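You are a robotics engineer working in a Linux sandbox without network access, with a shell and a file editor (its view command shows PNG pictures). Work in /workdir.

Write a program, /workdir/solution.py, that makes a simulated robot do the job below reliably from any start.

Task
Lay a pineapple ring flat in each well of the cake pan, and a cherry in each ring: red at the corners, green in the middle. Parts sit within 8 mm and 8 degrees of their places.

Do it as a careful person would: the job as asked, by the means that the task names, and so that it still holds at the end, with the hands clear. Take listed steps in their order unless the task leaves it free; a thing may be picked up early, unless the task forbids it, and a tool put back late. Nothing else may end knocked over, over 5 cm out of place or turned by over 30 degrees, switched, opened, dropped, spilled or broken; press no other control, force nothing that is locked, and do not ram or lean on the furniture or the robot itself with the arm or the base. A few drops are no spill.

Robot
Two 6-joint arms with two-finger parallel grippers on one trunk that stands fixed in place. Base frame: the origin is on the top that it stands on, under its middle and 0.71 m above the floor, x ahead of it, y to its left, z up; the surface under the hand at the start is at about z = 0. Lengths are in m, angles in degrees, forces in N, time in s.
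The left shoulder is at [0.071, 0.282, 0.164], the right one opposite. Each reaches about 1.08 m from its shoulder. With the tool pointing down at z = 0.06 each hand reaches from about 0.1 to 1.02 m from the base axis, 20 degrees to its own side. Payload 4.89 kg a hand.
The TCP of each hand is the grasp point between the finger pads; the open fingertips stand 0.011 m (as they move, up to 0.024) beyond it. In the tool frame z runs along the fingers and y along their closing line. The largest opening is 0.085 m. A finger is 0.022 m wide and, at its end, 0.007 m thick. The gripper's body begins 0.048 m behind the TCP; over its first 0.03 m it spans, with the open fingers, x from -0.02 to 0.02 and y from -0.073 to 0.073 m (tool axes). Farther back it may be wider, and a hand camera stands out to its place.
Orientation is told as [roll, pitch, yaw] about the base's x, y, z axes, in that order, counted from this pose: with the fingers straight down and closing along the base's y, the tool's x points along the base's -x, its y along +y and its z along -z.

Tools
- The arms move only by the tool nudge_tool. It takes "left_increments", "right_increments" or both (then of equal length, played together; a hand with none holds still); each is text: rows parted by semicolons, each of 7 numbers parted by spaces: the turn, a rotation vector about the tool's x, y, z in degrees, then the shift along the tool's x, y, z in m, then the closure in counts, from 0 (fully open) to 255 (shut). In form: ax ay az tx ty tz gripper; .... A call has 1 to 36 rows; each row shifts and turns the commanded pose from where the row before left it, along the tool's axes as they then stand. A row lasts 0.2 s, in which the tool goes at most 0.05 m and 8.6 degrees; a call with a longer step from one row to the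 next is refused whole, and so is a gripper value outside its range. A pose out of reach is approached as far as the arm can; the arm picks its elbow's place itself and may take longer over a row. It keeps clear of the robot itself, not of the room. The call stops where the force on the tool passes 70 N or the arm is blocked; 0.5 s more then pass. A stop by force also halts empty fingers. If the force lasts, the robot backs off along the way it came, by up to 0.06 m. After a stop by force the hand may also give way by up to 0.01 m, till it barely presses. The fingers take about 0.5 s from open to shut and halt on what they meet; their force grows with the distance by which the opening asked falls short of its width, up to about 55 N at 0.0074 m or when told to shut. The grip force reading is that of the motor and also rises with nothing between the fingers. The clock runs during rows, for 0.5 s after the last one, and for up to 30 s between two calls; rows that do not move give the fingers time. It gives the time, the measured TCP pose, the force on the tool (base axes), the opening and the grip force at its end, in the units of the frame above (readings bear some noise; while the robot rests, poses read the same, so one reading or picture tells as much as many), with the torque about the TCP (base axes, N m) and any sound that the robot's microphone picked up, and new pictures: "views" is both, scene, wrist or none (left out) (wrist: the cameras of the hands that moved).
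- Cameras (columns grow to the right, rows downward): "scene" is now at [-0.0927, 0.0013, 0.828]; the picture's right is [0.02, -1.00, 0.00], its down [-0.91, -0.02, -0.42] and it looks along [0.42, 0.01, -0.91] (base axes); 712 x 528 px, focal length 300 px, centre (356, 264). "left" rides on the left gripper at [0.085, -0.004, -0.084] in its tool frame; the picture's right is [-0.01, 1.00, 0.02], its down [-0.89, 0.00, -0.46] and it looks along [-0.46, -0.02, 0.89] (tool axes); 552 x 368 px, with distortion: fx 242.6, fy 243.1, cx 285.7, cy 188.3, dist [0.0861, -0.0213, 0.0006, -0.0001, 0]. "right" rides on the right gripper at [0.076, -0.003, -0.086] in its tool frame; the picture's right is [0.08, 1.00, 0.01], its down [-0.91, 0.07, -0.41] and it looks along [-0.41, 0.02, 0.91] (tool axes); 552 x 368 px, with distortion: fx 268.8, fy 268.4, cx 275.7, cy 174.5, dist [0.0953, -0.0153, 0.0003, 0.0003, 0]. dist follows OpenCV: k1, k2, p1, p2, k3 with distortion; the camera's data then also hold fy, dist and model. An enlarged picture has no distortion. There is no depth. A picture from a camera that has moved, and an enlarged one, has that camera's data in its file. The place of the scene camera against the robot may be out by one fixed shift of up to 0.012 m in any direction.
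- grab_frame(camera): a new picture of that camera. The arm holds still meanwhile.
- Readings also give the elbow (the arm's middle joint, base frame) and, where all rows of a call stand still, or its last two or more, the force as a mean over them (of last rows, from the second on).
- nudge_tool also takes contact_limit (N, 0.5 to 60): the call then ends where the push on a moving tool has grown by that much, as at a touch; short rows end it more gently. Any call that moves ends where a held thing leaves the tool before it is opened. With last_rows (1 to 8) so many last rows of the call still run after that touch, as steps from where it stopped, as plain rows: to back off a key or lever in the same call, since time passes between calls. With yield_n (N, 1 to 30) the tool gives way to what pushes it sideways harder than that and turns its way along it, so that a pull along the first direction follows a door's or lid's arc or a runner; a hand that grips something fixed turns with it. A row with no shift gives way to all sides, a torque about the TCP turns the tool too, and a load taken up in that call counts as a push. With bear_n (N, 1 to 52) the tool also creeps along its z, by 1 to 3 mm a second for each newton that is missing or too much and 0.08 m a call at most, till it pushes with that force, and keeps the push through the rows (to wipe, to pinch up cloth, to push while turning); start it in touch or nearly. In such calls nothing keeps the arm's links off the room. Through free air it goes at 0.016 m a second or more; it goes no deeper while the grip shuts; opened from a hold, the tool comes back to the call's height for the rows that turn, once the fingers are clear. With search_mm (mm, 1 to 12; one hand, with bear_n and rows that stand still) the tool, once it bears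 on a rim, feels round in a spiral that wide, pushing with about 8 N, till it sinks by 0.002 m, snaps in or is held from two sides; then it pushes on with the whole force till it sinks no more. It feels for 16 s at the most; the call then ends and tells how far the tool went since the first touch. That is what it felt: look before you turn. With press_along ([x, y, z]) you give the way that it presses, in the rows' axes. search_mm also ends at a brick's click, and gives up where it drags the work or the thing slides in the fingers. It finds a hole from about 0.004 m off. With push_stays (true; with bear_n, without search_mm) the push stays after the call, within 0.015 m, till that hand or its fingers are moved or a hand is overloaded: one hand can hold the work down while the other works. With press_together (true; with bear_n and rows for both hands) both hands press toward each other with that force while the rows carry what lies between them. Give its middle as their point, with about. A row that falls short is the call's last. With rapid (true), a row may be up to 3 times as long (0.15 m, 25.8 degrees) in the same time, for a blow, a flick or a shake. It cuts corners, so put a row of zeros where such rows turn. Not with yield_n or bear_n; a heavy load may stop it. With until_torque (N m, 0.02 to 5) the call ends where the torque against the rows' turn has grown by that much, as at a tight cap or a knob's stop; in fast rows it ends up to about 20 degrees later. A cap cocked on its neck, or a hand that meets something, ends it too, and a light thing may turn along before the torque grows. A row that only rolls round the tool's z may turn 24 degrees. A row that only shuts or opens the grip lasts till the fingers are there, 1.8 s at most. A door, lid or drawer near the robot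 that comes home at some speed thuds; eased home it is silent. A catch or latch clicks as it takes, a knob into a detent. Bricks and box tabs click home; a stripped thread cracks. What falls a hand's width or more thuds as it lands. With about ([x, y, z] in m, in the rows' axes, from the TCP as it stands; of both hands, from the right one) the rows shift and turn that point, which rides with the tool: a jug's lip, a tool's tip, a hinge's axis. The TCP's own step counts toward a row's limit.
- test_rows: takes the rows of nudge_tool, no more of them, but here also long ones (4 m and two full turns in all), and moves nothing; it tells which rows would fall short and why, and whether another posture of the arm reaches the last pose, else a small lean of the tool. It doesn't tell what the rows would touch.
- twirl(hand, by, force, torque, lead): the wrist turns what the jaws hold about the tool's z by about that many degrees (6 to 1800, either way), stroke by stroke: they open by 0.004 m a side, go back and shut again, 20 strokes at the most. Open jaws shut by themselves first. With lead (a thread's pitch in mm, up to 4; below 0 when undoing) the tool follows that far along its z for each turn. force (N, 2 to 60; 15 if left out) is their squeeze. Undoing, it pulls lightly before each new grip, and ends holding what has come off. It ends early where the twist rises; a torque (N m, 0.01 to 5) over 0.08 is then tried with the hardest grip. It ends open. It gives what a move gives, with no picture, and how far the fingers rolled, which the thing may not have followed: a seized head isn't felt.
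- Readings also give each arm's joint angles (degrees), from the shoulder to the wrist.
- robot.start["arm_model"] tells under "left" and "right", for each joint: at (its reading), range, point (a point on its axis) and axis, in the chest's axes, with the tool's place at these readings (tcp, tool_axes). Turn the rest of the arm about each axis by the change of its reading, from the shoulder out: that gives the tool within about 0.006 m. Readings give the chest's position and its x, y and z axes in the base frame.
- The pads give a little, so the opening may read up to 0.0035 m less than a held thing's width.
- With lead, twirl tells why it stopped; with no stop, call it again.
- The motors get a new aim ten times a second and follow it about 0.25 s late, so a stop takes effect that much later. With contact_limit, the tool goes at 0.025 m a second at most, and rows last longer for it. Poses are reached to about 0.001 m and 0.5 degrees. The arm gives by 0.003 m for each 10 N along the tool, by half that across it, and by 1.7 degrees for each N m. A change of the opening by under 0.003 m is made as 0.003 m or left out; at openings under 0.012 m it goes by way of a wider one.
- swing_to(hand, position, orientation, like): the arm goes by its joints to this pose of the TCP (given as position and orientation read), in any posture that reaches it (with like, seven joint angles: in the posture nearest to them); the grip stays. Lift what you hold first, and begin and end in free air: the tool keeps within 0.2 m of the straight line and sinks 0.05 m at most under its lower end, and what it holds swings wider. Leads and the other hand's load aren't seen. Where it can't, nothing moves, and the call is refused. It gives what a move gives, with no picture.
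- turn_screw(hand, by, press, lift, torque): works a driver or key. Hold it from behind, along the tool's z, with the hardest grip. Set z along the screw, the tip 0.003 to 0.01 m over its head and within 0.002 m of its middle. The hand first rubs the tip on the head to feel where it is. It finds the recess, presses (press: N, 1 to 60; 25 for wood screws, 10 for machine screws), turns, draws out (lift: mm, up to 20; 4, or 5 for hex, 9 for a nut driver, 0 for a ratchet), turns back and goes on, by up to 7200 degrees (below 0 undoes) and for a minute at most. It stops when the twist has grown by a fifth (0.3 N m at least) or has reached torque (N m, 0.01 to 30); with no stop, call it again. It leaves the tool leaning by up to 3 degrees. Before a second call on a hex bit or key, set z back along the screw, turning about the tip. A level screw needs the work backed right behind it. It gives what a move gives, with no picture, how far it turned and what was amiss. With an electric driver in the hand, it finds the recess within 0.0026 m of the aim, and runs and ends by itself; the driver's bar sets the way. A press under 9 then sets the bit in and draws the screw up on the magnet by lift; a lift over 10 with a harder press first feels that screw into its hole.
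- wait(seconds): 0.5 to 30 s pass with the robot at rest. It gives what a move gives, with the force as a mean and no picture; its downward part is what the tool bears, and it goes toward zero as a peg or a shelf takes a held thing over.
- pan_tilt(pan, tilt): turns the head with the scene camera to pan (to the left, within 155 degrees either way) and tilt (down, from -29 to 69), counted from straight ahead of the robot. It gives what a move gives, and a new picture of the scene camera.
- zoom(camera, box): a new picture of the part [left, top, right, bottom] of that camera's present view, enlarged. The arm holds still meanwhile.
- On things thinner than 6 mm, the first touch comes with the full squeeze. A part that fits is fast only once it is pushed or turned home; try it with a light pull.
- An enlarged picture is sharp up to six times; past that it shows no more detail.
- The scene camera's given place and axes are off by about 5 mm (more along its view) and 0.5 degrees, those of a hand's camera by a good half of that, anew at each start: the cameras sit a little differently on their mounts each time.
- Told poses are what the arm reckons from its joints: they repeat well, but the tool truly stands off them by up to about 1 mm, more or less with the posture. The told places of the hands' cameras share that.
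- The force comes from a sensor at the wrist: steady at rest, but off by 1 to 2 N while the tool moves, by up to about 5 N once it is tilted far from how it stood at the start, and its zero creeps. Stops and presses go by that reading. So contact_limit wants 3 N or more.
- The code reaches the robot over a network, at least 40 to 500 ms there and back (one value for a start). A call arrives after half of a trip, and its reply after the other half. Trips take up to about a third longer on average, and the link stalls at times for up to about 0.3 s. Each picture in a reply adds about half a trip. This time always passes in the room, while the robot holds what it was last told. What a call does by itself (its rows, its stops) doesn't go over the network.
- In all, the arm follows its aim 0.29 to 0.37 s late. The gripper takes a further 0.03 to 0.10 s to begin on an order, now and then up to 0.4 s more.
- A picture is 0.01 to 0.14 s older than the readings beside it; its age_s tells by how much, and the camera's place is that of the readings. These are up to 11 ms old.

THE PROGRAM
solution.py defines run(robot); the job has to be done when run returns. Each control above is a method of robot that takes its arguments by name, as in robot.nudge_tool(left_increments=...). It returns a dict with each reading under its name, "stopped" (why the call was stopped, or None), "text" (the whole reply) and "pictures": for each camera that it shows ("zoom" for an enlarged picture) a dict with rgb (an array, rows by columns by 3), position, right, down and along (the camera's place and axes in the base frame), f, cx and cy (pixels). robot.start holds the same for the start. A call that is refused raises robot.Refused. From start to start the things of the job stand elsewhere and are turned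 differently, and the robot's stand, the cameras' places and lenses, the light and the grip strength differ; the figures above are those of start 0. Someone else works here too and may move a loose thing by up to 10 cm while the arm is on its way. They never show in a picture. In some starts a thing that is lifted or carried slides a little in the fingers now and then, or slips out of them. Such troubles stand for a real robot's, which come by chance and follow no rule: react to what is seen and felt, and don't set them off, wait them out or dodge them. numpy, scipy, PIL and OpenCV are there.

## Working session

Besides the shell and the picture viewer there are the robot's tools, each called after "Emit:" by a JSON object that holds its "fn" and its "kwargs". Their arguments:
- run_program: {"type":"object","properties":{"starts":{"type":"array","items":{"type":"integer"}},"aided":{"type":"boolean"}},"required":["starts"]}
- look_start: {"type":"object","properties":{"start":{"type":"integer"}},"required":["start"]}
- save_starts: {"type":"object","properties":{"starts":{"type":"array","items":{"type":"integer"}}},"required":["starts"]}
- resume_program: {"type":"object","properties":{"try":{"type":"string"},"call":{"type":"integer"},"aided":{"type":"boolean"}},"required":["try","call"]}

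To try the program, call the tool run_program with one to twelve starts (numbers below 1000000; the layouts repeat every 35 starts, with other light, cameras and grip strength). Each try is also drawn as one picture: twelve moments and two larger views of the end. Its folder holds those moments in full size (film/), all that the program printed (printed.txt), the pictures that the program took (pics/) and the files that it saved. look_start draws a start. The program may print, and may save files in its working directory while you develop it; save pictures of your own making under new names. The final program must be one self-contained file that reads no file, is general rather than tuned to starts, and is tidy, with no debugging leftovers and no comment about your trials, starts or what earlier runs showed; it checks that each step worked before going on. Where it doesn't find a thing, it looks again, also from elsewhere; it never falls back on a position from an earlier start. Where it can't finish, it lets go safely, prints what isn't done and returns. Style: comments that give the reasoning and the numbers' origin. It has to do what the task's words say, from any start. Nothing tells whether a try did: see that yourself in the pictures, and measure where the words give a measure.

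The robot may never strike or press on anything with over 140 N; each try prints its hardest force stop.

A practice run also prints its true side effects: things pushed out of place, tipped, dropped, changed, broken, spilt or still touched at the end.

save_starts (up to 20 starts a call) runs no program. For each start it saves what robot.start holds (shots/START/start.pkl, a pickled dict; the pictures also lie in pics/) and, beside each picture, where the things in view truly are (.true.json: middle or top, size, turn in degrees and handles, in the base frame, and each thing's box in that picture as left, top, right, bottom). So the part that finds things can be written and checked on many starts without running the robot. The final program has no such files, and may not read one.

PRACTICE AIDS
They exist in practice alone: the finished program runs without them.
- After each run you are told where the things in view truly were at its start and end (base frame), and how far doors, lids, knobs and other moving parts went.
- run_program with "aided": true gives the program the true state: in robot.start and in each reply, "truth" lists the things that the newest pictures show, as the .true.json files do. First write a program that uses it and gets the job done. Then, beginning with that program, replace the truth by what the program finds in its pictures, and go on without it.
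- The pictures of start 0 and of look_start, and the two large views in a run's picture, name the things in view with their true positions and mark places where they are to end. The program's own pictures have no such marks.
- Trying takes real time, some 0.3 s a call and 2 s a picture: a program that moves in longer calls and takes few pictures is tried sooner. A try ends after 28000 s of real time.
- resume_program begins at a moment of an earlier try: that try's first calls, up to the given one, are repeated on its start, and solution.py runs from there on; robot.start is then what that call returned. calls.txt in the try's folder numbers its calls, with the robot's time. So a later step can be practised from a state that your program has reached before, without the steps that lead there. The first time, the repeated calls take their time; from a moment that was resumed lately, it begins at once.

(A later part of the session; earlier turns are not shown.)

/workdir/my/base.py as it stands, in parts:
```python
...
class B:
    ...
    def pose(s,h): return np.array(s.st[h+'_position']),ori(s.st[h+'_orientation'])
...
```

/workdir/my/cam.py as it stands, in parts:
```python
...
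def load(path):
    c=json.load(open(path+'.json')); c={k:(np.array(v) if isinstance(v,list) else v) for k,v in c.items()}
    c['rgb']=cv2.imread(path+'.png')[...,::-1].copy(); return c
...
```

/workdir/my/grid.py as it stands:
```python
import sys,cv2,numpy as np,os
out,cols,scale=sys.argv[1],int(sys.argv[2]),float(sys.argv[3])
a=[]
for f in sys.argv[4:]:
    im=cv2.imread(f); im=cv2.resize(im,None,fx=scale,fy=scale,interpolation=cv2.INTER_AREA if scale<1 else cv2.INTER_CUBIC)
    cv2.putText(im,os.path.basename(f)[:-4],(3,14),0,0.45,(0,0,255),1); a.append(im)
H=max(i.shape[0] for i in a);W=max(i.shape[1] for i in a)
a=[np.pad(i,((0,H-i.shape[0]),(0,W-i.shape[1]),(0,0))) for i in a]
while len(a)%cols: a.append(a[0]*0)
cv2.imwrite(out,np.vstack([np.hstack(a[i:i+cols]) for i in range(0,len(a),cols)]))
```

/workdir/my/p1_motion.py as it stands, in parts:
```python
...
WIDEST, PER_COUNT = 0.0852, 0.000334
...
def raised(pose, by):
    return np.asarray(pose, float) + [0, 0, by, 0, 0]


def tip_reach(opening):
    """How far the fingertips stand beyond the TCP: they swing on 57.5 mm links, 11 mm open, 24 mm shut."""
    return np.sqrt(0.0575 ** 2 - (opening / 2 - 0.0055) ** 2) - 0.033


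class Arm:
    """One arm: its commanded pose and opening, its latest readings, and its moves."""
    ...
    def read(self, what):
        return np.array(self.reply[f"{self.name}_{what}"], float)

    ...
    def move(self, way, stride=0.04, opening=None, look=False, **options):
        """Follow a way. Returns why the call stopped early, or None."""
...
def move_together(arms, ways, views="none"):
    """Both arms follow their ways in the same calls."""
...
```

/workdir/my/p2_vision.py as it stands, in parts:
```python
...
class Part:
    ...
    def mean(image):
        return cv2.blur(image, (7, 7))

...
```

View /workdir/start0/pics/000_scene.png

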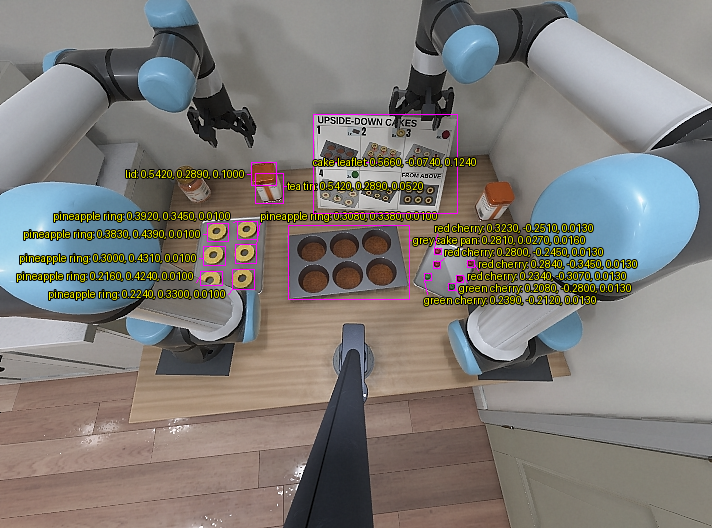

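View /workdir/my/a.png

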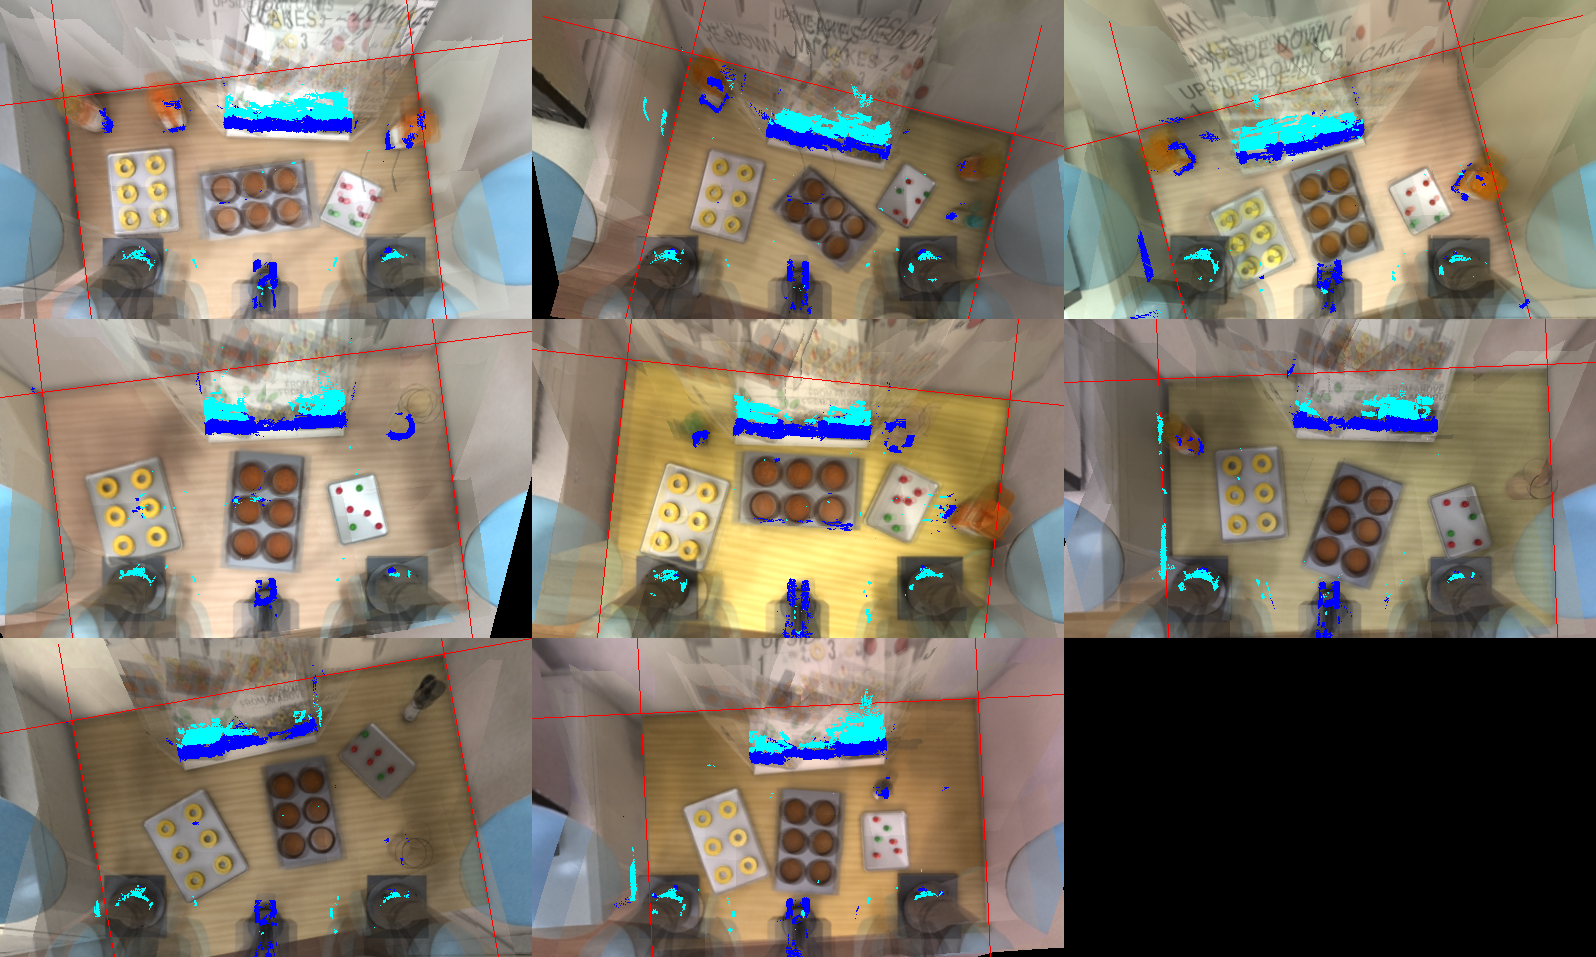

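```bash
cd /workdir; ls runs shots | head -80; python3 -c "
import pickle,pprint
s=pickle.load(open('shots/0/start.pkl','rb'))
pprint.pprint({k:v for k,v in s.items() if k not in('pictures','text')},width=200,compact=True)
"; ls shots/0 shots/0/pics; cat shots/0/pics/*scene*.true.json | head -c 3000
```

```text
runs:
002_start1
004_start0
006_start0
007_start0
008_start0
008_start19
008_start2
008_start25
008_start29
008_start3
008_start7
008_start9

shots:
0
1
10
105
11
12
13
14
15
16
17
18
19
2
20
21
22
23
24
25
26
27
28
29
3
30
31
32
33
34
35
38
4
47
5
6
7
70
73
8
82
9
{'arm_model': {'left': {'at': [-4.51, -6.73, 0.0, 109.07, 102.33, 90.0, -4.55],
                        'axis': [[0.0, 0.0, -1.0], [-0.0787, 0.9969, 0.0], [0.0, 0.0, 0.0], [-0.0787, 0.9969, 0.0], [0.0787, -0.9969, 0.0], [0.9969, 0.0787, -0.0001], [0.0001, 0.0, 1.0]],
                        'point': [[0.06, 0.42, 0.0], [0.0709, 0.2824, 0.0], [0.0709, 0.2824, 0.0], [0.0109, 0.4091, 0.4221], [0.3926, 0.4392, 0.3384], [0.4026, 0.3126, 0.3384],
                                  [0.5023, 0.3205, 0.2384]],
                        'range': [[-170.0, 170.0], [-95.0, 112.0], [0.0, 0.0], [2.0, 164.0], [-66.0, 273.0], [-170.0, 170.0], [-175.0, 175.0]],
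                        'slides': [False, False, False, False, False, False, False],
                        'tcp': [0.5023, 0.3205, 0.0963],
                        'tool_axes': [[-1.0, 0.0006, 0.0001], [0.0006, 1.0, 0.0], [-0.0001, 0.0, -1.0]]},
               'right': {'at': [15.05, 6.14, 0.0, 92.25, 98.39, 89.95, 15.11],
                         'axis': [[0.0, 0.0, 1.0], [-0.2597, 0.9657, 0.0], [0.0, 0.0, 0.0], [-0.2597, 0.9657, 0.0], [0.2597, -0.9657, 0.0], [-0.9657, -0.2597, 0.0001], [-0.0003, 0.0008, -1.0]],
                         'point': [[0.06, -0.42, 0.0], [0.0242, -0.2867, 0.0], [0.0242, -0.2867, 0.0], [0.1021, -0.4014, 0.4226], [0.4766, -0.3007, 0.3654], [0.4436, -0.1781, 0.3654],
                                   [0.5401, -0.152, 0.2654]],
                         'range': [[-170.0, 170.0], [-95.0, 112.0], [0.0, 0.0], [2.0, 164.0], [-66.0, 273.0], [-170.0, 170.0], [-175.0, 175.0]],
                         'slides': [False, False, False, False, False, False, False],
                         'tcp': [0.5401, -0.1519, 0.1234],
                         'tool_axes': [[-1.0, 0.001, 0.0003], [0.001, 1.0, 0.0008], [-0.0003, 0.0008, -1.0]]}},
 'chest axes': [[1.0, -0.0003, 0.0], [0.0003, 1.0, 0.0], [0.0, 0.0, 1.0]],
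 'chest position': [0.0001, 0.0002, 0.1641],
 'clock': 0.0,
 'head pan, tilt': [1.1, 65.0],
 'left_contact_force': [0.0, 0.0, 0.0],
 'left_elbow': [0.011, 0.4089, 0.5859],
 'left_ft_torque': [0.0, 0.0, 0.0],
 'left_grasp_force': 0.1,
 'left_joint angles': [-4.5, -6.7, 0.0, 109.1, 102.3, 90.0, -4.5],
 'left_orientation': [0.0, 0.0, -0.1],
 'left_position': [0.5024, 0.3204, 0.2601],
 'left_width': 0.0852,
 'right_contact_force': [0.0, 0.0, 0.0],
 'right_elbow': [0.102, -0.4009, 0.5871],
 'right_ft_torque': [0.0, 0.0, 0.0],
 'right_grasp_force': 0.1,
 'right_joint angles': [15.1, 6.1, 0.0, 92.3, 98.4, 90.0, 15.1],
 'right_orientation': [0.0, 0.0, -0.1],
 'right_position': [0.5401, -0.1523, 0.2872],
 'right_width': 0.0852,
 'stopped': None}
shots/0:
pics
start.pkl

shots/0/pics:
000_left.json
000_left.png
000_left.true.json
000_right.json
000_right.png
000_right.true.json
000_scene.json
000_scene.png
000_scene.true.json
{"time_s": 0.0, "things": [{"name": "grey cake pan", "centre": [0.281, 0.027, 0.016], "size": [0.336, 0.204, 0.033], "yaw": -83.0, "tilt": 0, "foot_top_z": [0.0, 0.032], "box": [288, 225, 409, 299]}, {"name": "pineapple ring", "centre": [0.216, 0.424, 0.01], "size": [0.058, 0.058, 0.013], "yaw": 95.0, "tilt": 0, "foot_top_z": [0.003, 0.017], "box": [200, 271, 222, 285]}, {"name": "pineapple ring", "centre": [0.224, 0.33, 0.01], "size": [0.058, 0.058, 0.013], "yaw": 142.0, "tilt": 0, "foot_top_z": [0.003, 0.017], "box": [232, 269, 254, 289]}, {"name": "pineapple ring", "centre": [0.3, 0.431, 0.01], "size": [0.058, 0.058, 0.013], "yaw": -171.0, "tilt": 0, "foot_top_z": [0.003, 0.017], "box": [203, 246, 225, 265]}, {"name": "pineapple ring", "centre": [0.308, 0.338, 0.01], "size": [0.058, 0.058, 0.013], "yaw": -124.0, "tilt": 0, "foot_top_z": [0.003, 0.017], "box":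 [235, 244, 256, 263]}, {"name": "pineapple ring", "centre": [0.383, 0.439, 0.01], "size": [0.058, 0.058, 0.013], "yaw": -77.0, "tilt": 0, "foot_top_z": [0.003, 0.017], "box": [207, 223, 228, 241]}, {"name": "pineapple ring", "centre": [0.392, 0.345, 0.01], "size": [0.058, 0.058, 0.013], "yaw": -30.0, "tilt": 0, "foot_top_z": [0.003, 0.017], "box": [237, 221, 257, 239]}, {"name": "red cherry", "centre": [0.284, -0.345, 0.013], "size": [0.021, 0.02, 0.019], "yaw": -78.0, "tilt": 0, "foot_top_z": [0.003, 0.023], "box": [467, 260, 474, 267]}, {"name": "green cherry", "centre": [0.239, -0.212, 0.013], "size": [0.021, 0.02, 0.019], "yaw": -114.0, "tilt": 0, "foot_top_z": [0.003, 0.023], "box": [424, 273, 431, 280]}, {"name": "red cherry", "centre": [0.28, -0.245, 0.013], "size": [0.021, 0.02, 0.019], "yaw": -29.0, "tilt": 0, "foot_top_z": [0.003, 0.023], "box": [433, 261, 440, 268]}, {"name": "red cherry", "centre": [0.323, -0.251, 0.013], "size": [0.021, 0.02, 0.019], "yaw": 83.0, "tilt": 0, "foot_top_z": [0.003, 0.023], "box": [434, 248, 441, 254]}, {"name": "green cherry", "centre": [0.208, -0.28, 0.013], "size": [0.021, 0.02, 0.019], "yaw": 21.0, "tilt": 0, "foot_top_z": [0.003, 0.023], "box": [448, 283, 455, 290]}, {"name": "red cherry", "centre": [0.234, -0.307, 0.013], "size": [0.021, 0.02, 0.019], "yaw": -95.0, "tilt": 0, "foot_top_z": [0.003, 0.023], "box": [456, 275, 463, 282]}, {"name": "lid", "centre": [0.542, 0.289, 0.1], "size": [0.076, 0.076, 0.017], "yaw": 101.0, "tilt": 0, "foot_top_z": [0.091, 0.108], "box": [251, 162, 276, 185]}, {"name": "tea tin", "centre": [0.542, 0.289, 0.052], "size": [0.069, 0.069, 0.106], "yaw": 101.0, "tilt": 0, "foot_top_z": [0.0, 0.105], "box": [255, 173, 283, 203]}, {"name": "cake leaflet", "centre": [0.566, -0.074, 0.124], "size":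 [0.396, 0.181, 0.25], "yaw": -92.0, "tilt": 0, "foot_top_z": [0.0, 0.249], "box": [313, 114, 457, 213]}]}
```

```bash
cd /workdir; python3 -c "
import pickle,numpy as np
r=pickle.load(open('runs/007_start0/reach.pkl','rb'))
print(type(r),len(r)); 
for x in (r if isinstance(r,list) else list(r.items()))[:3]: print(str(x)[:900])
log=pickle.load(open('runs/006_start0/log.pkl','rb'))
for e in log:
    tag,h,rep=e[0],e[1],e[-1]
    if h: print(tag,h,rep[h+'_position'],rep[h+'_width'],rep[h+'_grasp_force'],rep[h+'_contact_force'],rep['stopped'],list(rep['pictures']))
print(log[-1][-1]['text'])
print([k for k in log[-1][-1]])
"
```

```text
<class 'list'> 148
('own', array([0.42, 0.42, 0.02]), array([0.12, 0.42, 0.02]), 0, 0, "left hand would fall short: row 3 (row 3: the arm would meet the robot's body; short by 0.195 m and 0.0 degrees; no clear posture reaches the last pose from here)")
('own', array([0.42, 0.42, 0.07]), array([0.12, 0.42, 0.07]), 0, 0, "left hand would fall short: row 3 (row 3: the arm would meet the robot's body; short by 0.141 m and 0.0 degrees; no clear posture reaches the last pose from here)")
('own', array([0.42, 0.42, 0.13]), array([0.12, 0.42, 0.13]), 0, 0, "left hand would fall short: row 3 (row 3: the arm would meet the robot's body; short by 0.143 m and 0.0 degrees; no clear posture reaches the last pose from here)")Traceback (most recent call last):
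  File "<string>", line 9, in <module>
    if h: print(tag,h,rep[h+'_position'],rep[h+'_width'],rep[h+'_grasp_force'],rep[h+'_contact_force'],rep['stopped'],list(rep['pictures']))
                          ~^~~~~~~~~~~~
TypeError: unsupported operand type(s) for +: 'dict' and 'str'
```

```bash
cd /workdir; python3 -c "
import pickle,numpy as np
log=pickle.load(open('runs/006_start0/log.pkl','rb'))
for tag,rep in log:
    h='right' if tag.startswith('c') or 'right' in tag else 'left'
    print(tag,*[(rep[h+'_position'][2],rep[h+'_width'],rep[h+'_grasp_force'],rep[h+'_contact_force']) for h in ('left','right')],str(rep['stopped'])[:60],list(rep['pictures']))
print(log[-1][-1]['text'][:900])
print([k for k in log[-1][-1]])
"; grep -n "nudge" runs/006_start0/calls.txt | cut -c1-150 | tail -5
```

```text
 (0.0703, 0.0723, 0.2, [-0.4, -0.4, 0.7]) (0.2873, 0.0852, 0.1, [0.0, -0.3, 0.4]) None []
 (0.0288, 0.0723, 0.0, [0.0, -0.1, 0.4]) (0.2872, 0.0852, 0.0, [-0.1, -0.1, 0.1]) None ['left']
 (0.0288, 0.0723, 0.2, [0.3, -0.2, 0.7]) (0.2872, 0.0852, 0.0, [-0.2, -0.1, -0.3]) None []
0.0635 (0.0288, 0.0633, 0.1, [0.1, -0.1, 0.4]) (0.2872, 0.0852, 0.1, [-0.2, 0.1, -0.2]) None []
0.06 (0.0297, 0.0603, 0.1, [0.2, -0.8, 0.2]) (0.2872, 0.0852, 0.1, [-0.2, -0.3, 0.3]) None []
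0.0565 (0.0295, 0.0579, 7.8, [0.2, -0.1, 2.7]) (0.2872, 0.0852, 0.1, [-0.2, -0.1, -0.1]) None []
 (0.0894, 0.0579, 7.8, [-0.3, 0.1, -0.4]) (0.2872, 0.0852, 0.0, [-0.4, 0.1, 0.1]) None ['left']
 (0.0899, 0.0579, 7.8, [0.0, -0.6, 0.2]) (0.2872, 0.0852, 0.1, [-0.1, -0.2, -0.1]) None ['left']
 (0.0615, 0.0579, 8.0, [-0.1, 0.4, 0.3]) (0.2872, 0.0852, 0.0, [-0.3, -0.3, -0.4]) None ['left']
 (0.0432, 0.0579, 7.5, [-0.5, 0.2, 0.2]) (0.2872, 0.0852, 0.1, [0.0, 0.0, 0.0]) stopped in row 12 (left hand): the force on the tool changed ['left']
 (0.0482, 0.0579, 7.8, [0.4, 0.2, 0.5]) (0.2872, 0.0852, 0.2, [-0.2, 0.1, 0.2]) None []
 (0.0483, 0.0609, 0.0, [0.2, -0.1, 0.3]) (0.2872, 0.0852, 0.2, [-0.2, -0.1, -0.1]) None ['left']
 (0.0998, 0.0609, 0.1, [-0.1, 0.2, 0.0]) (0.2872, 0.0852, 0.0, [-0.2, 0.2, -0.2]) None ['left']
 (0.1503, 0.0609, 0.1, [-0.5, -0.3, -0.1]) (0.2871, 0.0852, 0.1, [0.2, -0.2, 0.1]) None []
 (0.0703, 0.0336, 0.0, [0.3, 0.0, 0.5]) (0.2872, 0.0852, 0.1, [-0.1, 0.2, -0.2]) None ['left']
 (0.0335, 0.0336, 0.0, [0.2, -0.1, -0.2]) (0.2872, 0.0852, 0.2, [0.0, 0.3, -0.1]) None ['left']
 (0.0335, 0.0336, 0.0, [0.4, -0.3, -0.2]) (0.2872, 0.0852, 0.1, [0.2, 0.2, -0.3]) None []
0.026 (0.0335, 0.0255, 0.0, [0.5, 0.1, -0.4]) (0.2872, 0.0852, 0.1, [0.3, 0.1, 0.0]) None []
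0.0225 (0.0327, 0.0228, 0.1, [0.4, -0.4, -0.3]) (0.2872, 0.0852, 0.1, [0.0, 0.2, 0.2]) None []
0.019 (0.0336, 0.0201, 3.6, [0.8, -0.4, 0.4]) (0.2872, 0.0852, 0.1, [-0.1, 0.3, 0.1]) None []
 (0.0895, 0.0201, 3.3, [-0.2, -0.1, -0.3]) (0.2872, 0.0852, 0.1, [0.0, 0.2, 0.0]) None ['left']
 (0.0906, 0.0201, 3.6, [0.1, 0.0, 0.9]) (0.2872, 0.0852, 0.1, [0.0, 0.0, -0.1]) None ['left']
 (0.0598, 0.0201, 4.0, [0.2, 0.1, 1.0]) (0.2872, 0.0852, 0.1, [-0.2, 0.1, -0.1]) None ['left']
 (0.041, 0.0201, 3.8, [0.3, -0.1, 0.6]) (0.2872, 0.0852, 0.0, [-0.4, 0.2, -0.1]) stopped in row 12 (left hand): the force on the tool changed ['left']
 (0.0421, 0.0201, 3.3, [0.1, -0.1, 0.1]) (0.2872, 0.0852, 0.1, [0.0, -0.2, 0.0]) None []
 (0.0419, 0.0276, 0.1, [-0.2, 0.2, 0.3]) (0.2872, 0.0852, 0.1, [0.0, -0.2, 0.0]) None ['left']
 (0.1001, 0.0276, 0.0, [0.0, 0.0, 0.4]) (0.2872, 0.0852, 0.0, [0.3, 0.0, 0.0]) None ['left']
 (0.2505, 0.0276, 0.0, [0.2, 0.1, 0.8]) (0.2872, 0.0852, 0.2, [0.0, -0.1, 0.2]) None []
clock: 48.9
left_position: [0.3996, 0.3002, 0.2505]
left_orientation: [-0.1, 0.0, 0.0]
left_contact_force: [0.2, 0.1, 0.8]
left_ft_torque: [-0.01, 0.04, 0.0]
left_width: 0.0276
left_grasp_force: 0.0
left_joint angles: [-2.5, -20.9, 0.0, 121.0, 100.0, 89.9, -2.6]
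left_elbow: [-0.0911, 0.4062, 0.5609]
right_position: [0.5401, -0.1523, 0.2872]
right_orientation: [0.0, 0.0, -0.1]
right_contact_force: [0.0, -0.1, 0.2]
right_ft_torque: [0.01, 0.0, 0.01]
right_width: 0.0852
right_grasp_force: 0.2
right_joint angles: [15.0, 6.1, 0.0, 92.3, 98.4, 90.0, 15.1]
right_elbow: [0.102, -0.4009, 0.5871]
left joints allow a turn about the tool's z of: [170.0, -170.0]
chest position: [0.0001, 0.0002, 0.1641]
chest axes: [[1.0, 0.0, 0.0], [0.0, 1.0, 0.0], [0.0, 0.0, 1.0]]
head pan, tilt: [1.1, 65.0]
['stopped', 'text', 'clock', 'left_position', 'left_orientation', 'left_contact_force', 'left_ft_torque', 'left_width', 'left_grasp_force', 'left_joint angles', 'left_elbow', 'right_position', 'right_orientation', 'right_contact_force', 'right_ft_torque', 'right_width', 'right_grasp_force', 'right_joint angles', 'right_elbow', "left joints allow a turn about the tool's z of", 'chest position', 'chest axes', 'head pan, tilt', 'truth', 'pictures']
25:25 42.8 s nudge_tool
26:26 43.9 s nudge_tool
27:27 45.0 s nudge_tool
28:28 46.7 s nudge_tool
29:29 48.9 s nudge_tool
```

```bash
cd /workdir; cat my/p1_motion.py > solution.py; cat >> solution.py <<'EOF'
import pickle
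def run(robot):
    arms=[Arm(robot,'left'),Arm(robot,'right')]
    r=move_together(arms,[[np.r_[a.pose[:2],0.35,a.pose[3:]],np.array([0.42,0.2*a.side,0.36,0,0])] for a in arms],'both')
    T=r['truth']; out=[]
    a=arms[0]
    for rep in range(3):
        for c in (80,81,82,83,84,192,193,194,195,196):
            a.move([],opening=WIDEST-PER_COUNT*(c-30)); a.move([],opening=WIDEST-PER_COUNT*c)
            out.append((c,round(1e3*(float(a.read('width'))-a.opening),2)))
    print(sorted(out))
    for a,word,sq in ((arms[0],'ring',(.001,.002,.003,.004,.006,.012)),(arms[1],'cherry',(.001,.002,.003,.004,.006,.012))):
        P=[t for t in T if word in t['name'] and np.hypot(*(np.array(t['centre'][:2])-a.base[:2]))>.26]
        for t,s in zip(P,sq[-len(P):]):
            w=np.mean(t['size'][:2]); z=(t['foot_top_z'][1]-.005 if word=='ring' else t['centre'][2]-.003)+tip_reach(w)
            p=np.r_[t['centre'][:2],z,-45*a.side,0]
            a.move([raised(p,.15),raised(p,.03)],opening=w+.01); a.move([p],stride=.004,contact_limit=4)
            a.move([],opening=w-s); a.move([])
            print(t['name'],t['centre'],t['size'],'asked %.4f'%a.opening,a.read('width'),a.read('grasp_force'))
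            a.move([],opening=w+.008); a.move([raised(p,.06)],look=s>.005); a.move([raised(p,.15)])
        a.move([np.array([0.42,0.2*a.side,0.36,0,0])])
EOF
```

```text
(no output)
```

Emit:
{"fn": "run_program", "kwargs": {"starts": [25], "aided": true}}

```text
start 25: the program ran to its end; ended at 245 s after 133 calls; force stops 0; side effects: cake cherry5 broken; picture: runs/009_start25/film.png
truly, at the start (base frame, m): grey cake pan middle [0.359, -0.116, 0.014], turned -170.0 degrees; pineapple ring middle [0.146, 0.222, 0.009], turned 120.0 degrees; pineapple ring middle [0.196, 0.134, 0.009], turned 167.0 degrees; pineapple ring middle [0.227, 0.268, 0.009], turned -146.0 degrees; pineapple ring middle [0.277, 0.18, 0.009], turned -99.0 degrees; pineapple ring middle [0.309, 0.315, 0.009], turned -52.0 degrees; pineapple ring middle [0.359, 0.226, 0.009], turned -5.0 degrees; red cherry middle [0.493, -0.395, 0.012], turned 120.0 degrees; green cherry middle [0.605, -0.315, 0.012], turned 35.0 degrees; red cherry middle [0.558, -0.28, 0.012], turned 64.0 degrees; red cherry middle [0.547, -0.355, 0.012], turned 132.0 degrees; green cherry middle [0.472, -0.364, 0.012], turned 52.0 degrees; red cherry middle [0.518, -0.33, 0.012], turned 137.0 degrees; lid middle [0.672, -0.458, 0.096], turned 158.0 degrees; cake leaflet middle [0.636, 0.069, 0.134], turned -78.0 degrees; spice jar middle [0.672, -0.458, 0.05], turned 158.0 degrees
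truly, at the end (base frame, m): grey cake pan middle [0.359, -0.116, 0.014], turned -170.0 degrees; pineapple ring middle [0.146, 0.222, 0.009], turned 120.0 degrees; pineapple ring middle [0.197, 0.134, 0.009], turned 166.0 degrees; pineapple ring middle [0.228, 0.268, 0.009], turned -146.0 degrees; pineapple ring middle [0.278, 0.18, 0.009], turned -101.0 degrees; pineapple ring middle [0.31, 0.315, 0.009], turned -50.0 degrees; pineapple ring middle [0.353, 0.219, 0.009], turned -7.0 degrees; red cherry middle [0.493, -0.395, 0.012], turned 119.0 degrees; green cherry middle [0.604, -0.314, 0.012], turned 35.0 degrees; red cherry middle [0.558, -0.28, 0.012], turned 64.0 degrees; red cherry middle [0.547, -0.355, 0.012], turned 132.0 degrees; green cherry middle [0.472, -0.364, 0.012], turned 51.0 degrees; red cherry middle [0.518, -0.329, 0.012], turned 137.0 degrees; cake leaflet middle [0.636, 0.069, 0.134], turned -78.0 degrees; large steel tray middle [0.253, 0.224, 0.003], turned -60.0 degrees; small steel tray middle [0.525, -0.357, 0.002], turned -44.0 degrees
truly, parts that move: microwave start button slides from 0 (shut) to 2 (open) mm: -0 at the start, -0 to -0 on the way, -0 at the end
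[(80, -0.38), (80, -0.08), (80, -0.08), (81, -0.05), (81, -0.05), (81, 0.25), (82, -0.71), (82, 0.29), (82, 0.29), (83, -0.38), (83, -0.38), (83, 0.62), (84, -0.34), (84, -0.04), (84, -0.04), (192, -0.27), (192, 0.03), (192, 0.03), (193, 0.06), (193, 0.36), (193, 0.36), (194, -0.3), (194, -0.3), (194, -0.3), (195, 0.03), (195, 0.03), (195, 0.03), (196, -0.64), (196, 0.36), (196, 0.36)]
pineapple ring [0.196, 0.134, 0.009] [0.055, 0.055, 0.013] asked 0.0521 0.0528 6.2
pineapple ring [0.277, 0.18, 0.009] [0.055, 0.055, 0.013] asked 0.0511 0.0521 11.4
pineapple ring [0.309, 0.315, 0.009] [0.055, 0.055, 0.013] asked 0.0491 0.0521 22.6
pineapple ring [0.359, 0.226, 0.009] [0.055, 0.055, 0.013] asked 0.0431 0.0432 0.1
red cherry [0.493, -0.395, 0.012] [0.02, 0.019, 0.018] asked 0.0184 0.0191 4.9
green cherry [0.605, -0.315, 0.012] [0.02, 0.019, 0.018] asked 0.0174 0.0191 9.4
red cherry [0.558, -0.28, 0.012] [0.02, 0.019, 0.018] asked 0.0164 0.0191 15.2
red cherry [0.547, -0.355, 0.012] [0.02, 0.019, 0.018] asked 0.0154 0.0188 23.0
green cherry [0.472, -0.364, 0.012] [0.02, 0.019, 0.018] asked 0.0134 0.0175 28.2
red cherry [0.518, -0.33, 0.012] [0.02, 0.019, 0.018] asked 0.0074 0.0145 62.4
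```

```bash
cd /workdir; ls runs/009_start25/pics runs/006_start0/pics | grep png; python3 my/grid.py my/a.png 2 1.4 $(ls runs/009_start25/pics/*left.png | tail -2) $(ls runs/009_start25/pics/*right.png | tail -1) $(ls runs/006_start0/pics/*left.png | sed -n 3p)
```

```text
000_left.png
000_right.png
000_scene.png
002_left.png
008_left.png
010_left.png
011_left.png
012_left.png
014_zoom.png
016_left.png
017_left.png
020_left.png
021_left.png
027_left.png
029_left.png
030_left.png
031_left.png
034_left.png
035_left.png
038_zoom.png
000_left.png
000_right.png
000_scene.png
001_left.png
001_right.png
001_scene.png
101_left.png
110_left.png
153_right.png
161_right.png
```

View /workdir/my/a.png

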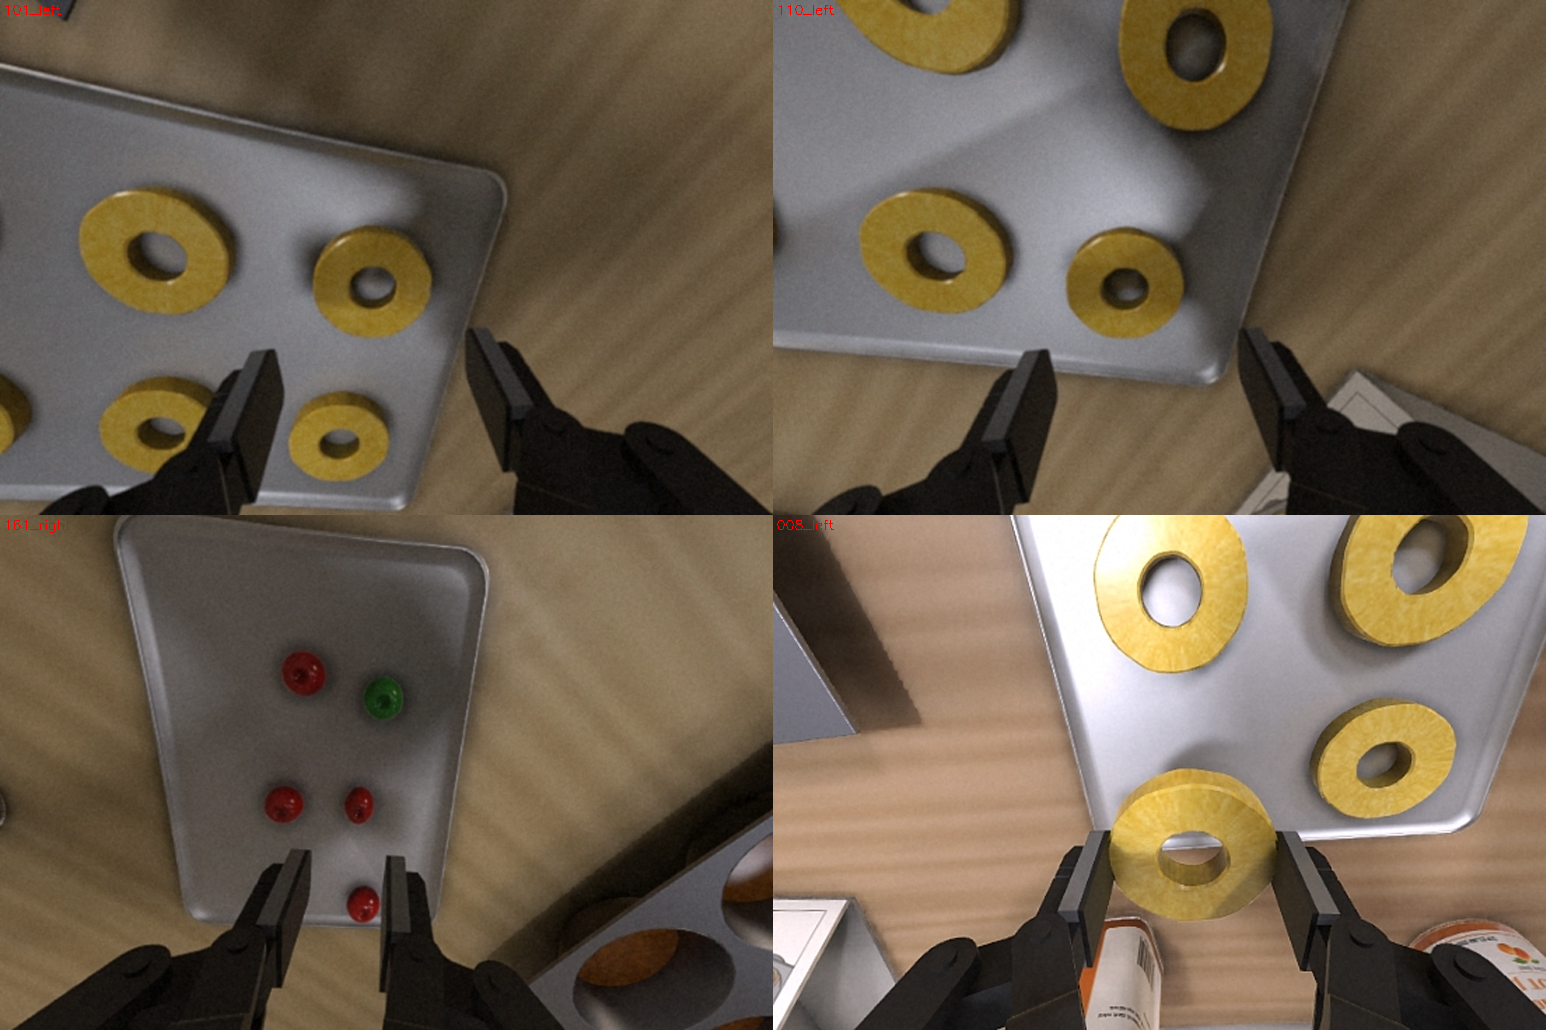

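```bash
cd /workdir; cat my/p1_motion.py > solution.py; cat >> solution.py <<'EOF'
def run(robot):
    arms=[Arm(robot,'left'),Arm(robot,'right')]
    r=move_together(arms,[[np.r_[a.pose[:2],0.35,a.pose[3:]],np.array([0.42,0.2*a.side,0.36,0,0])] for a in arms],'both')
    T=r['truth']
    for a,word in ((arms[0],'ring'),(arms[1],'cherry')):
        t=[t for t in T if word in t['name']][-1]; w=np.mean(t['size'][:2]); print(t)
        top=t['foot_top_z'][1] if word=='ring' else t['centre'][2]
        tests=[(b,-45) for b in (10,8,7,6,5,4)]+[(8,y) for y in (-39,-33,-27,-21,-15,-9,-3,45)] if word=='ring' else [(b,45) for b in (6,4,2,0,-2,-4)]
        p=np.r_[t['centre'][:2],top+tip_reach(w),tests[0][1],0]
        a.move([raised(p,.15),raised(p,.02)],opening=w+.008)
        out=[]
        for b,y in tests:
            p[3]=y
            a.move([raised(p,.006)],opening=w+.008); a.move([raised(p,-b/1e3)],stride=.006)
            a.move([],opening=w-(.0035 if word=='ring' else .002)); a.move([])
            out.append('b%d y%d: w%.1f f%.1f fz%.1f dz%.1f'%(b,y,a.read('width')*1e3,a.read('grasp_force'),a.read('contact_force')[2],(a.read('position')[2]-p[2])*1e3))
            a.move([],opening=w+.008)
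        print('; '.join(out))
        a.move([raised(p,.15),np.array([0.42,0.2*a.side,0.36,0,0])])
EOF
```

```text
(no output)
```

Emit:
{"fn": "run_program", "kwargs": {"starts": [25], "aided": true}}

```text
start 25: the program ran to its end; ended at 178 s after 105 calls; force stops 0; side effects: none; picture: runs/010_start25/film.png
truly, at the start (base frame, m): grey cake pan middle [0.359, -0.116, 0.014], turned -170.0 degrees; pineapple ring middle [0.146, 0.222, 0.009], turned 120.0 degrees; pineapple ring middle [0.196, 0.134, 0.009], turned 167.0 degrees; pineapple ring middle [0.227, 0.268, 0.009], turned -146.0 degrees; pineapple ring middle [0.277, 0.18, 0.009], turned -99.0 degrees; pineapple ring middle [0.309, 0.315, 0.009], turned -52.0 degrees; pineapple ring middle [0.359, 0.226, 0.009], turned -5.0 degrees; red cherry middle [0.493, -0.395, 0.012], turned 120.0 degrees; green cherry middle [0.605, -0.315, 0.012], turned 35.0 degrees; red cherry middle [0.558, -0.28, 0.012], turned 64.0 degrees; red cherry middle [0.547, -0.355, 0.012], turned 132.0 degrees; green cherry middle [0.472, -0.364, 0.012], turned 52.0 degrees; red cherry middle [0.518, -0.33, 0.012], turned 137.0 degrees; lid middle [0.672, -0.458, 0.096], turned 158.0 degrees; cake leaflet middle [0.636, 0.069, 0.134], turned -78.0 degrees; spice jar middle [0.672, -0.458, 0.05], turned 158.0 degrees
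truly, at the end (base frame, m): grey cake pan middle [0.359, -0.116, 0.014], turned -170.0 degrees; pineapple ring middle [0.146, 0.222, 0.009], turned 120.0 degrees; pineapple ring middle [0.196, 0.134, 0.009], turned 167.0 degrees; pineapple ring middle [0.227, 0.268, 0.009], turned -146.0 degrees; pineapple ring middle [0.278, 0.18, 0.009], turned -99.0 degrees; pineapple ring middle [0.309, 0.315, 0.009], turned -52.0 degrees; pineapple ring middle [0.359, 0.226, 0.009], turned -13.0 degrees; red cherry middle [0.493, -0.395, 0.012], turned 120.0 degrees; green cherry middle [0.605, -0.315, 0.012], turned 35.0 degrees; red cherry middle [0.558, -0.28, 0.012], turned 64.0 degrees; red cherry middle [0.547, -0.355, 0.012], turned 132.0 degrees; green cherry middle [0.472, -0.364, 0.012], turned 52.0 degrees; red cherry middle [0.518, -0.33, 0.012], turned 137.0 degrees; cake leaflet middle [0.636, 0.069, 0.134], turned -78.0 degrees; large steel tray middle [0.252, 0.224, 0.003], turned -60.0 degrees; small steel tray middle [0.525, -0.357, 0.002], turned -44.0 degrees
{'name': 'pineapple ring', 'centre': [0.359, 0.226, 0.009], 'size': [0.055, 0.055, 0.013], 'yaw': -5.0, 'tilt': 0, 'foot_top_z': [0.002, 0.016]}
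b10 y-45: w52.5 f6.8 fz0.4 dz-9.9; b8 y-45: w50.5 f6.5 fz0.3 dz-8.3; b7 y-45: w52.1 f7.7 fz-0.4 dz-7.6; b6 y-45: w50.8 f6.0 fz-0.2 dz-6.3; b5 y-45: w52.8 f9.9 fz4.5 dz-3.4; b4 y-45: w52.1 f9.5 fz3.4 dz-2.6; b8 y-39: w51.5 f5.5 fz0.0 dz-8.3; b8 y-33: w49.5 f11.9 fz-0.1 dz-8.3; b8 y-27: w52.1 f4.6 fz0.1 dz-7.7; b8 y-21: w49.5 f5.4 fz0.2 dz-7.4; b8 y-15: w52.8 f6.2 fz-0.4 dz-7.7; b8 y-9: w52.1 f3.0 fz0.2 dz-7.9; b8 y-3: w50.2 f5.3 fz-0.1 dz-7.7; b8 y45: w52.5 f4.9 fz-0.2 dz-7.5
{'name': 'red cherry', 'centre': [0.518, -0.33, 0.012], 'size': [0.02, 0.019, 0.018], 'yaw': 137.0, 'tilt': 0, 'foot_top_z': [0.002, 0.021]}
b6 y45: w19.1 f10.2 fz1.2 dz-5.3; b4 y45: w19.1 f10.0 fz1.5 dz-3.3; b2 y45: w19.1 f9.5 fz0.5 dz-1.6; b0 y45: w19.1 f7.7 fz0.6 dz0.4; b-2 y45: w18.5 f4.4 fz1.4 dz1.9; b-4 y45: w17.2 f0.2 fz2.1 dz4.4
```

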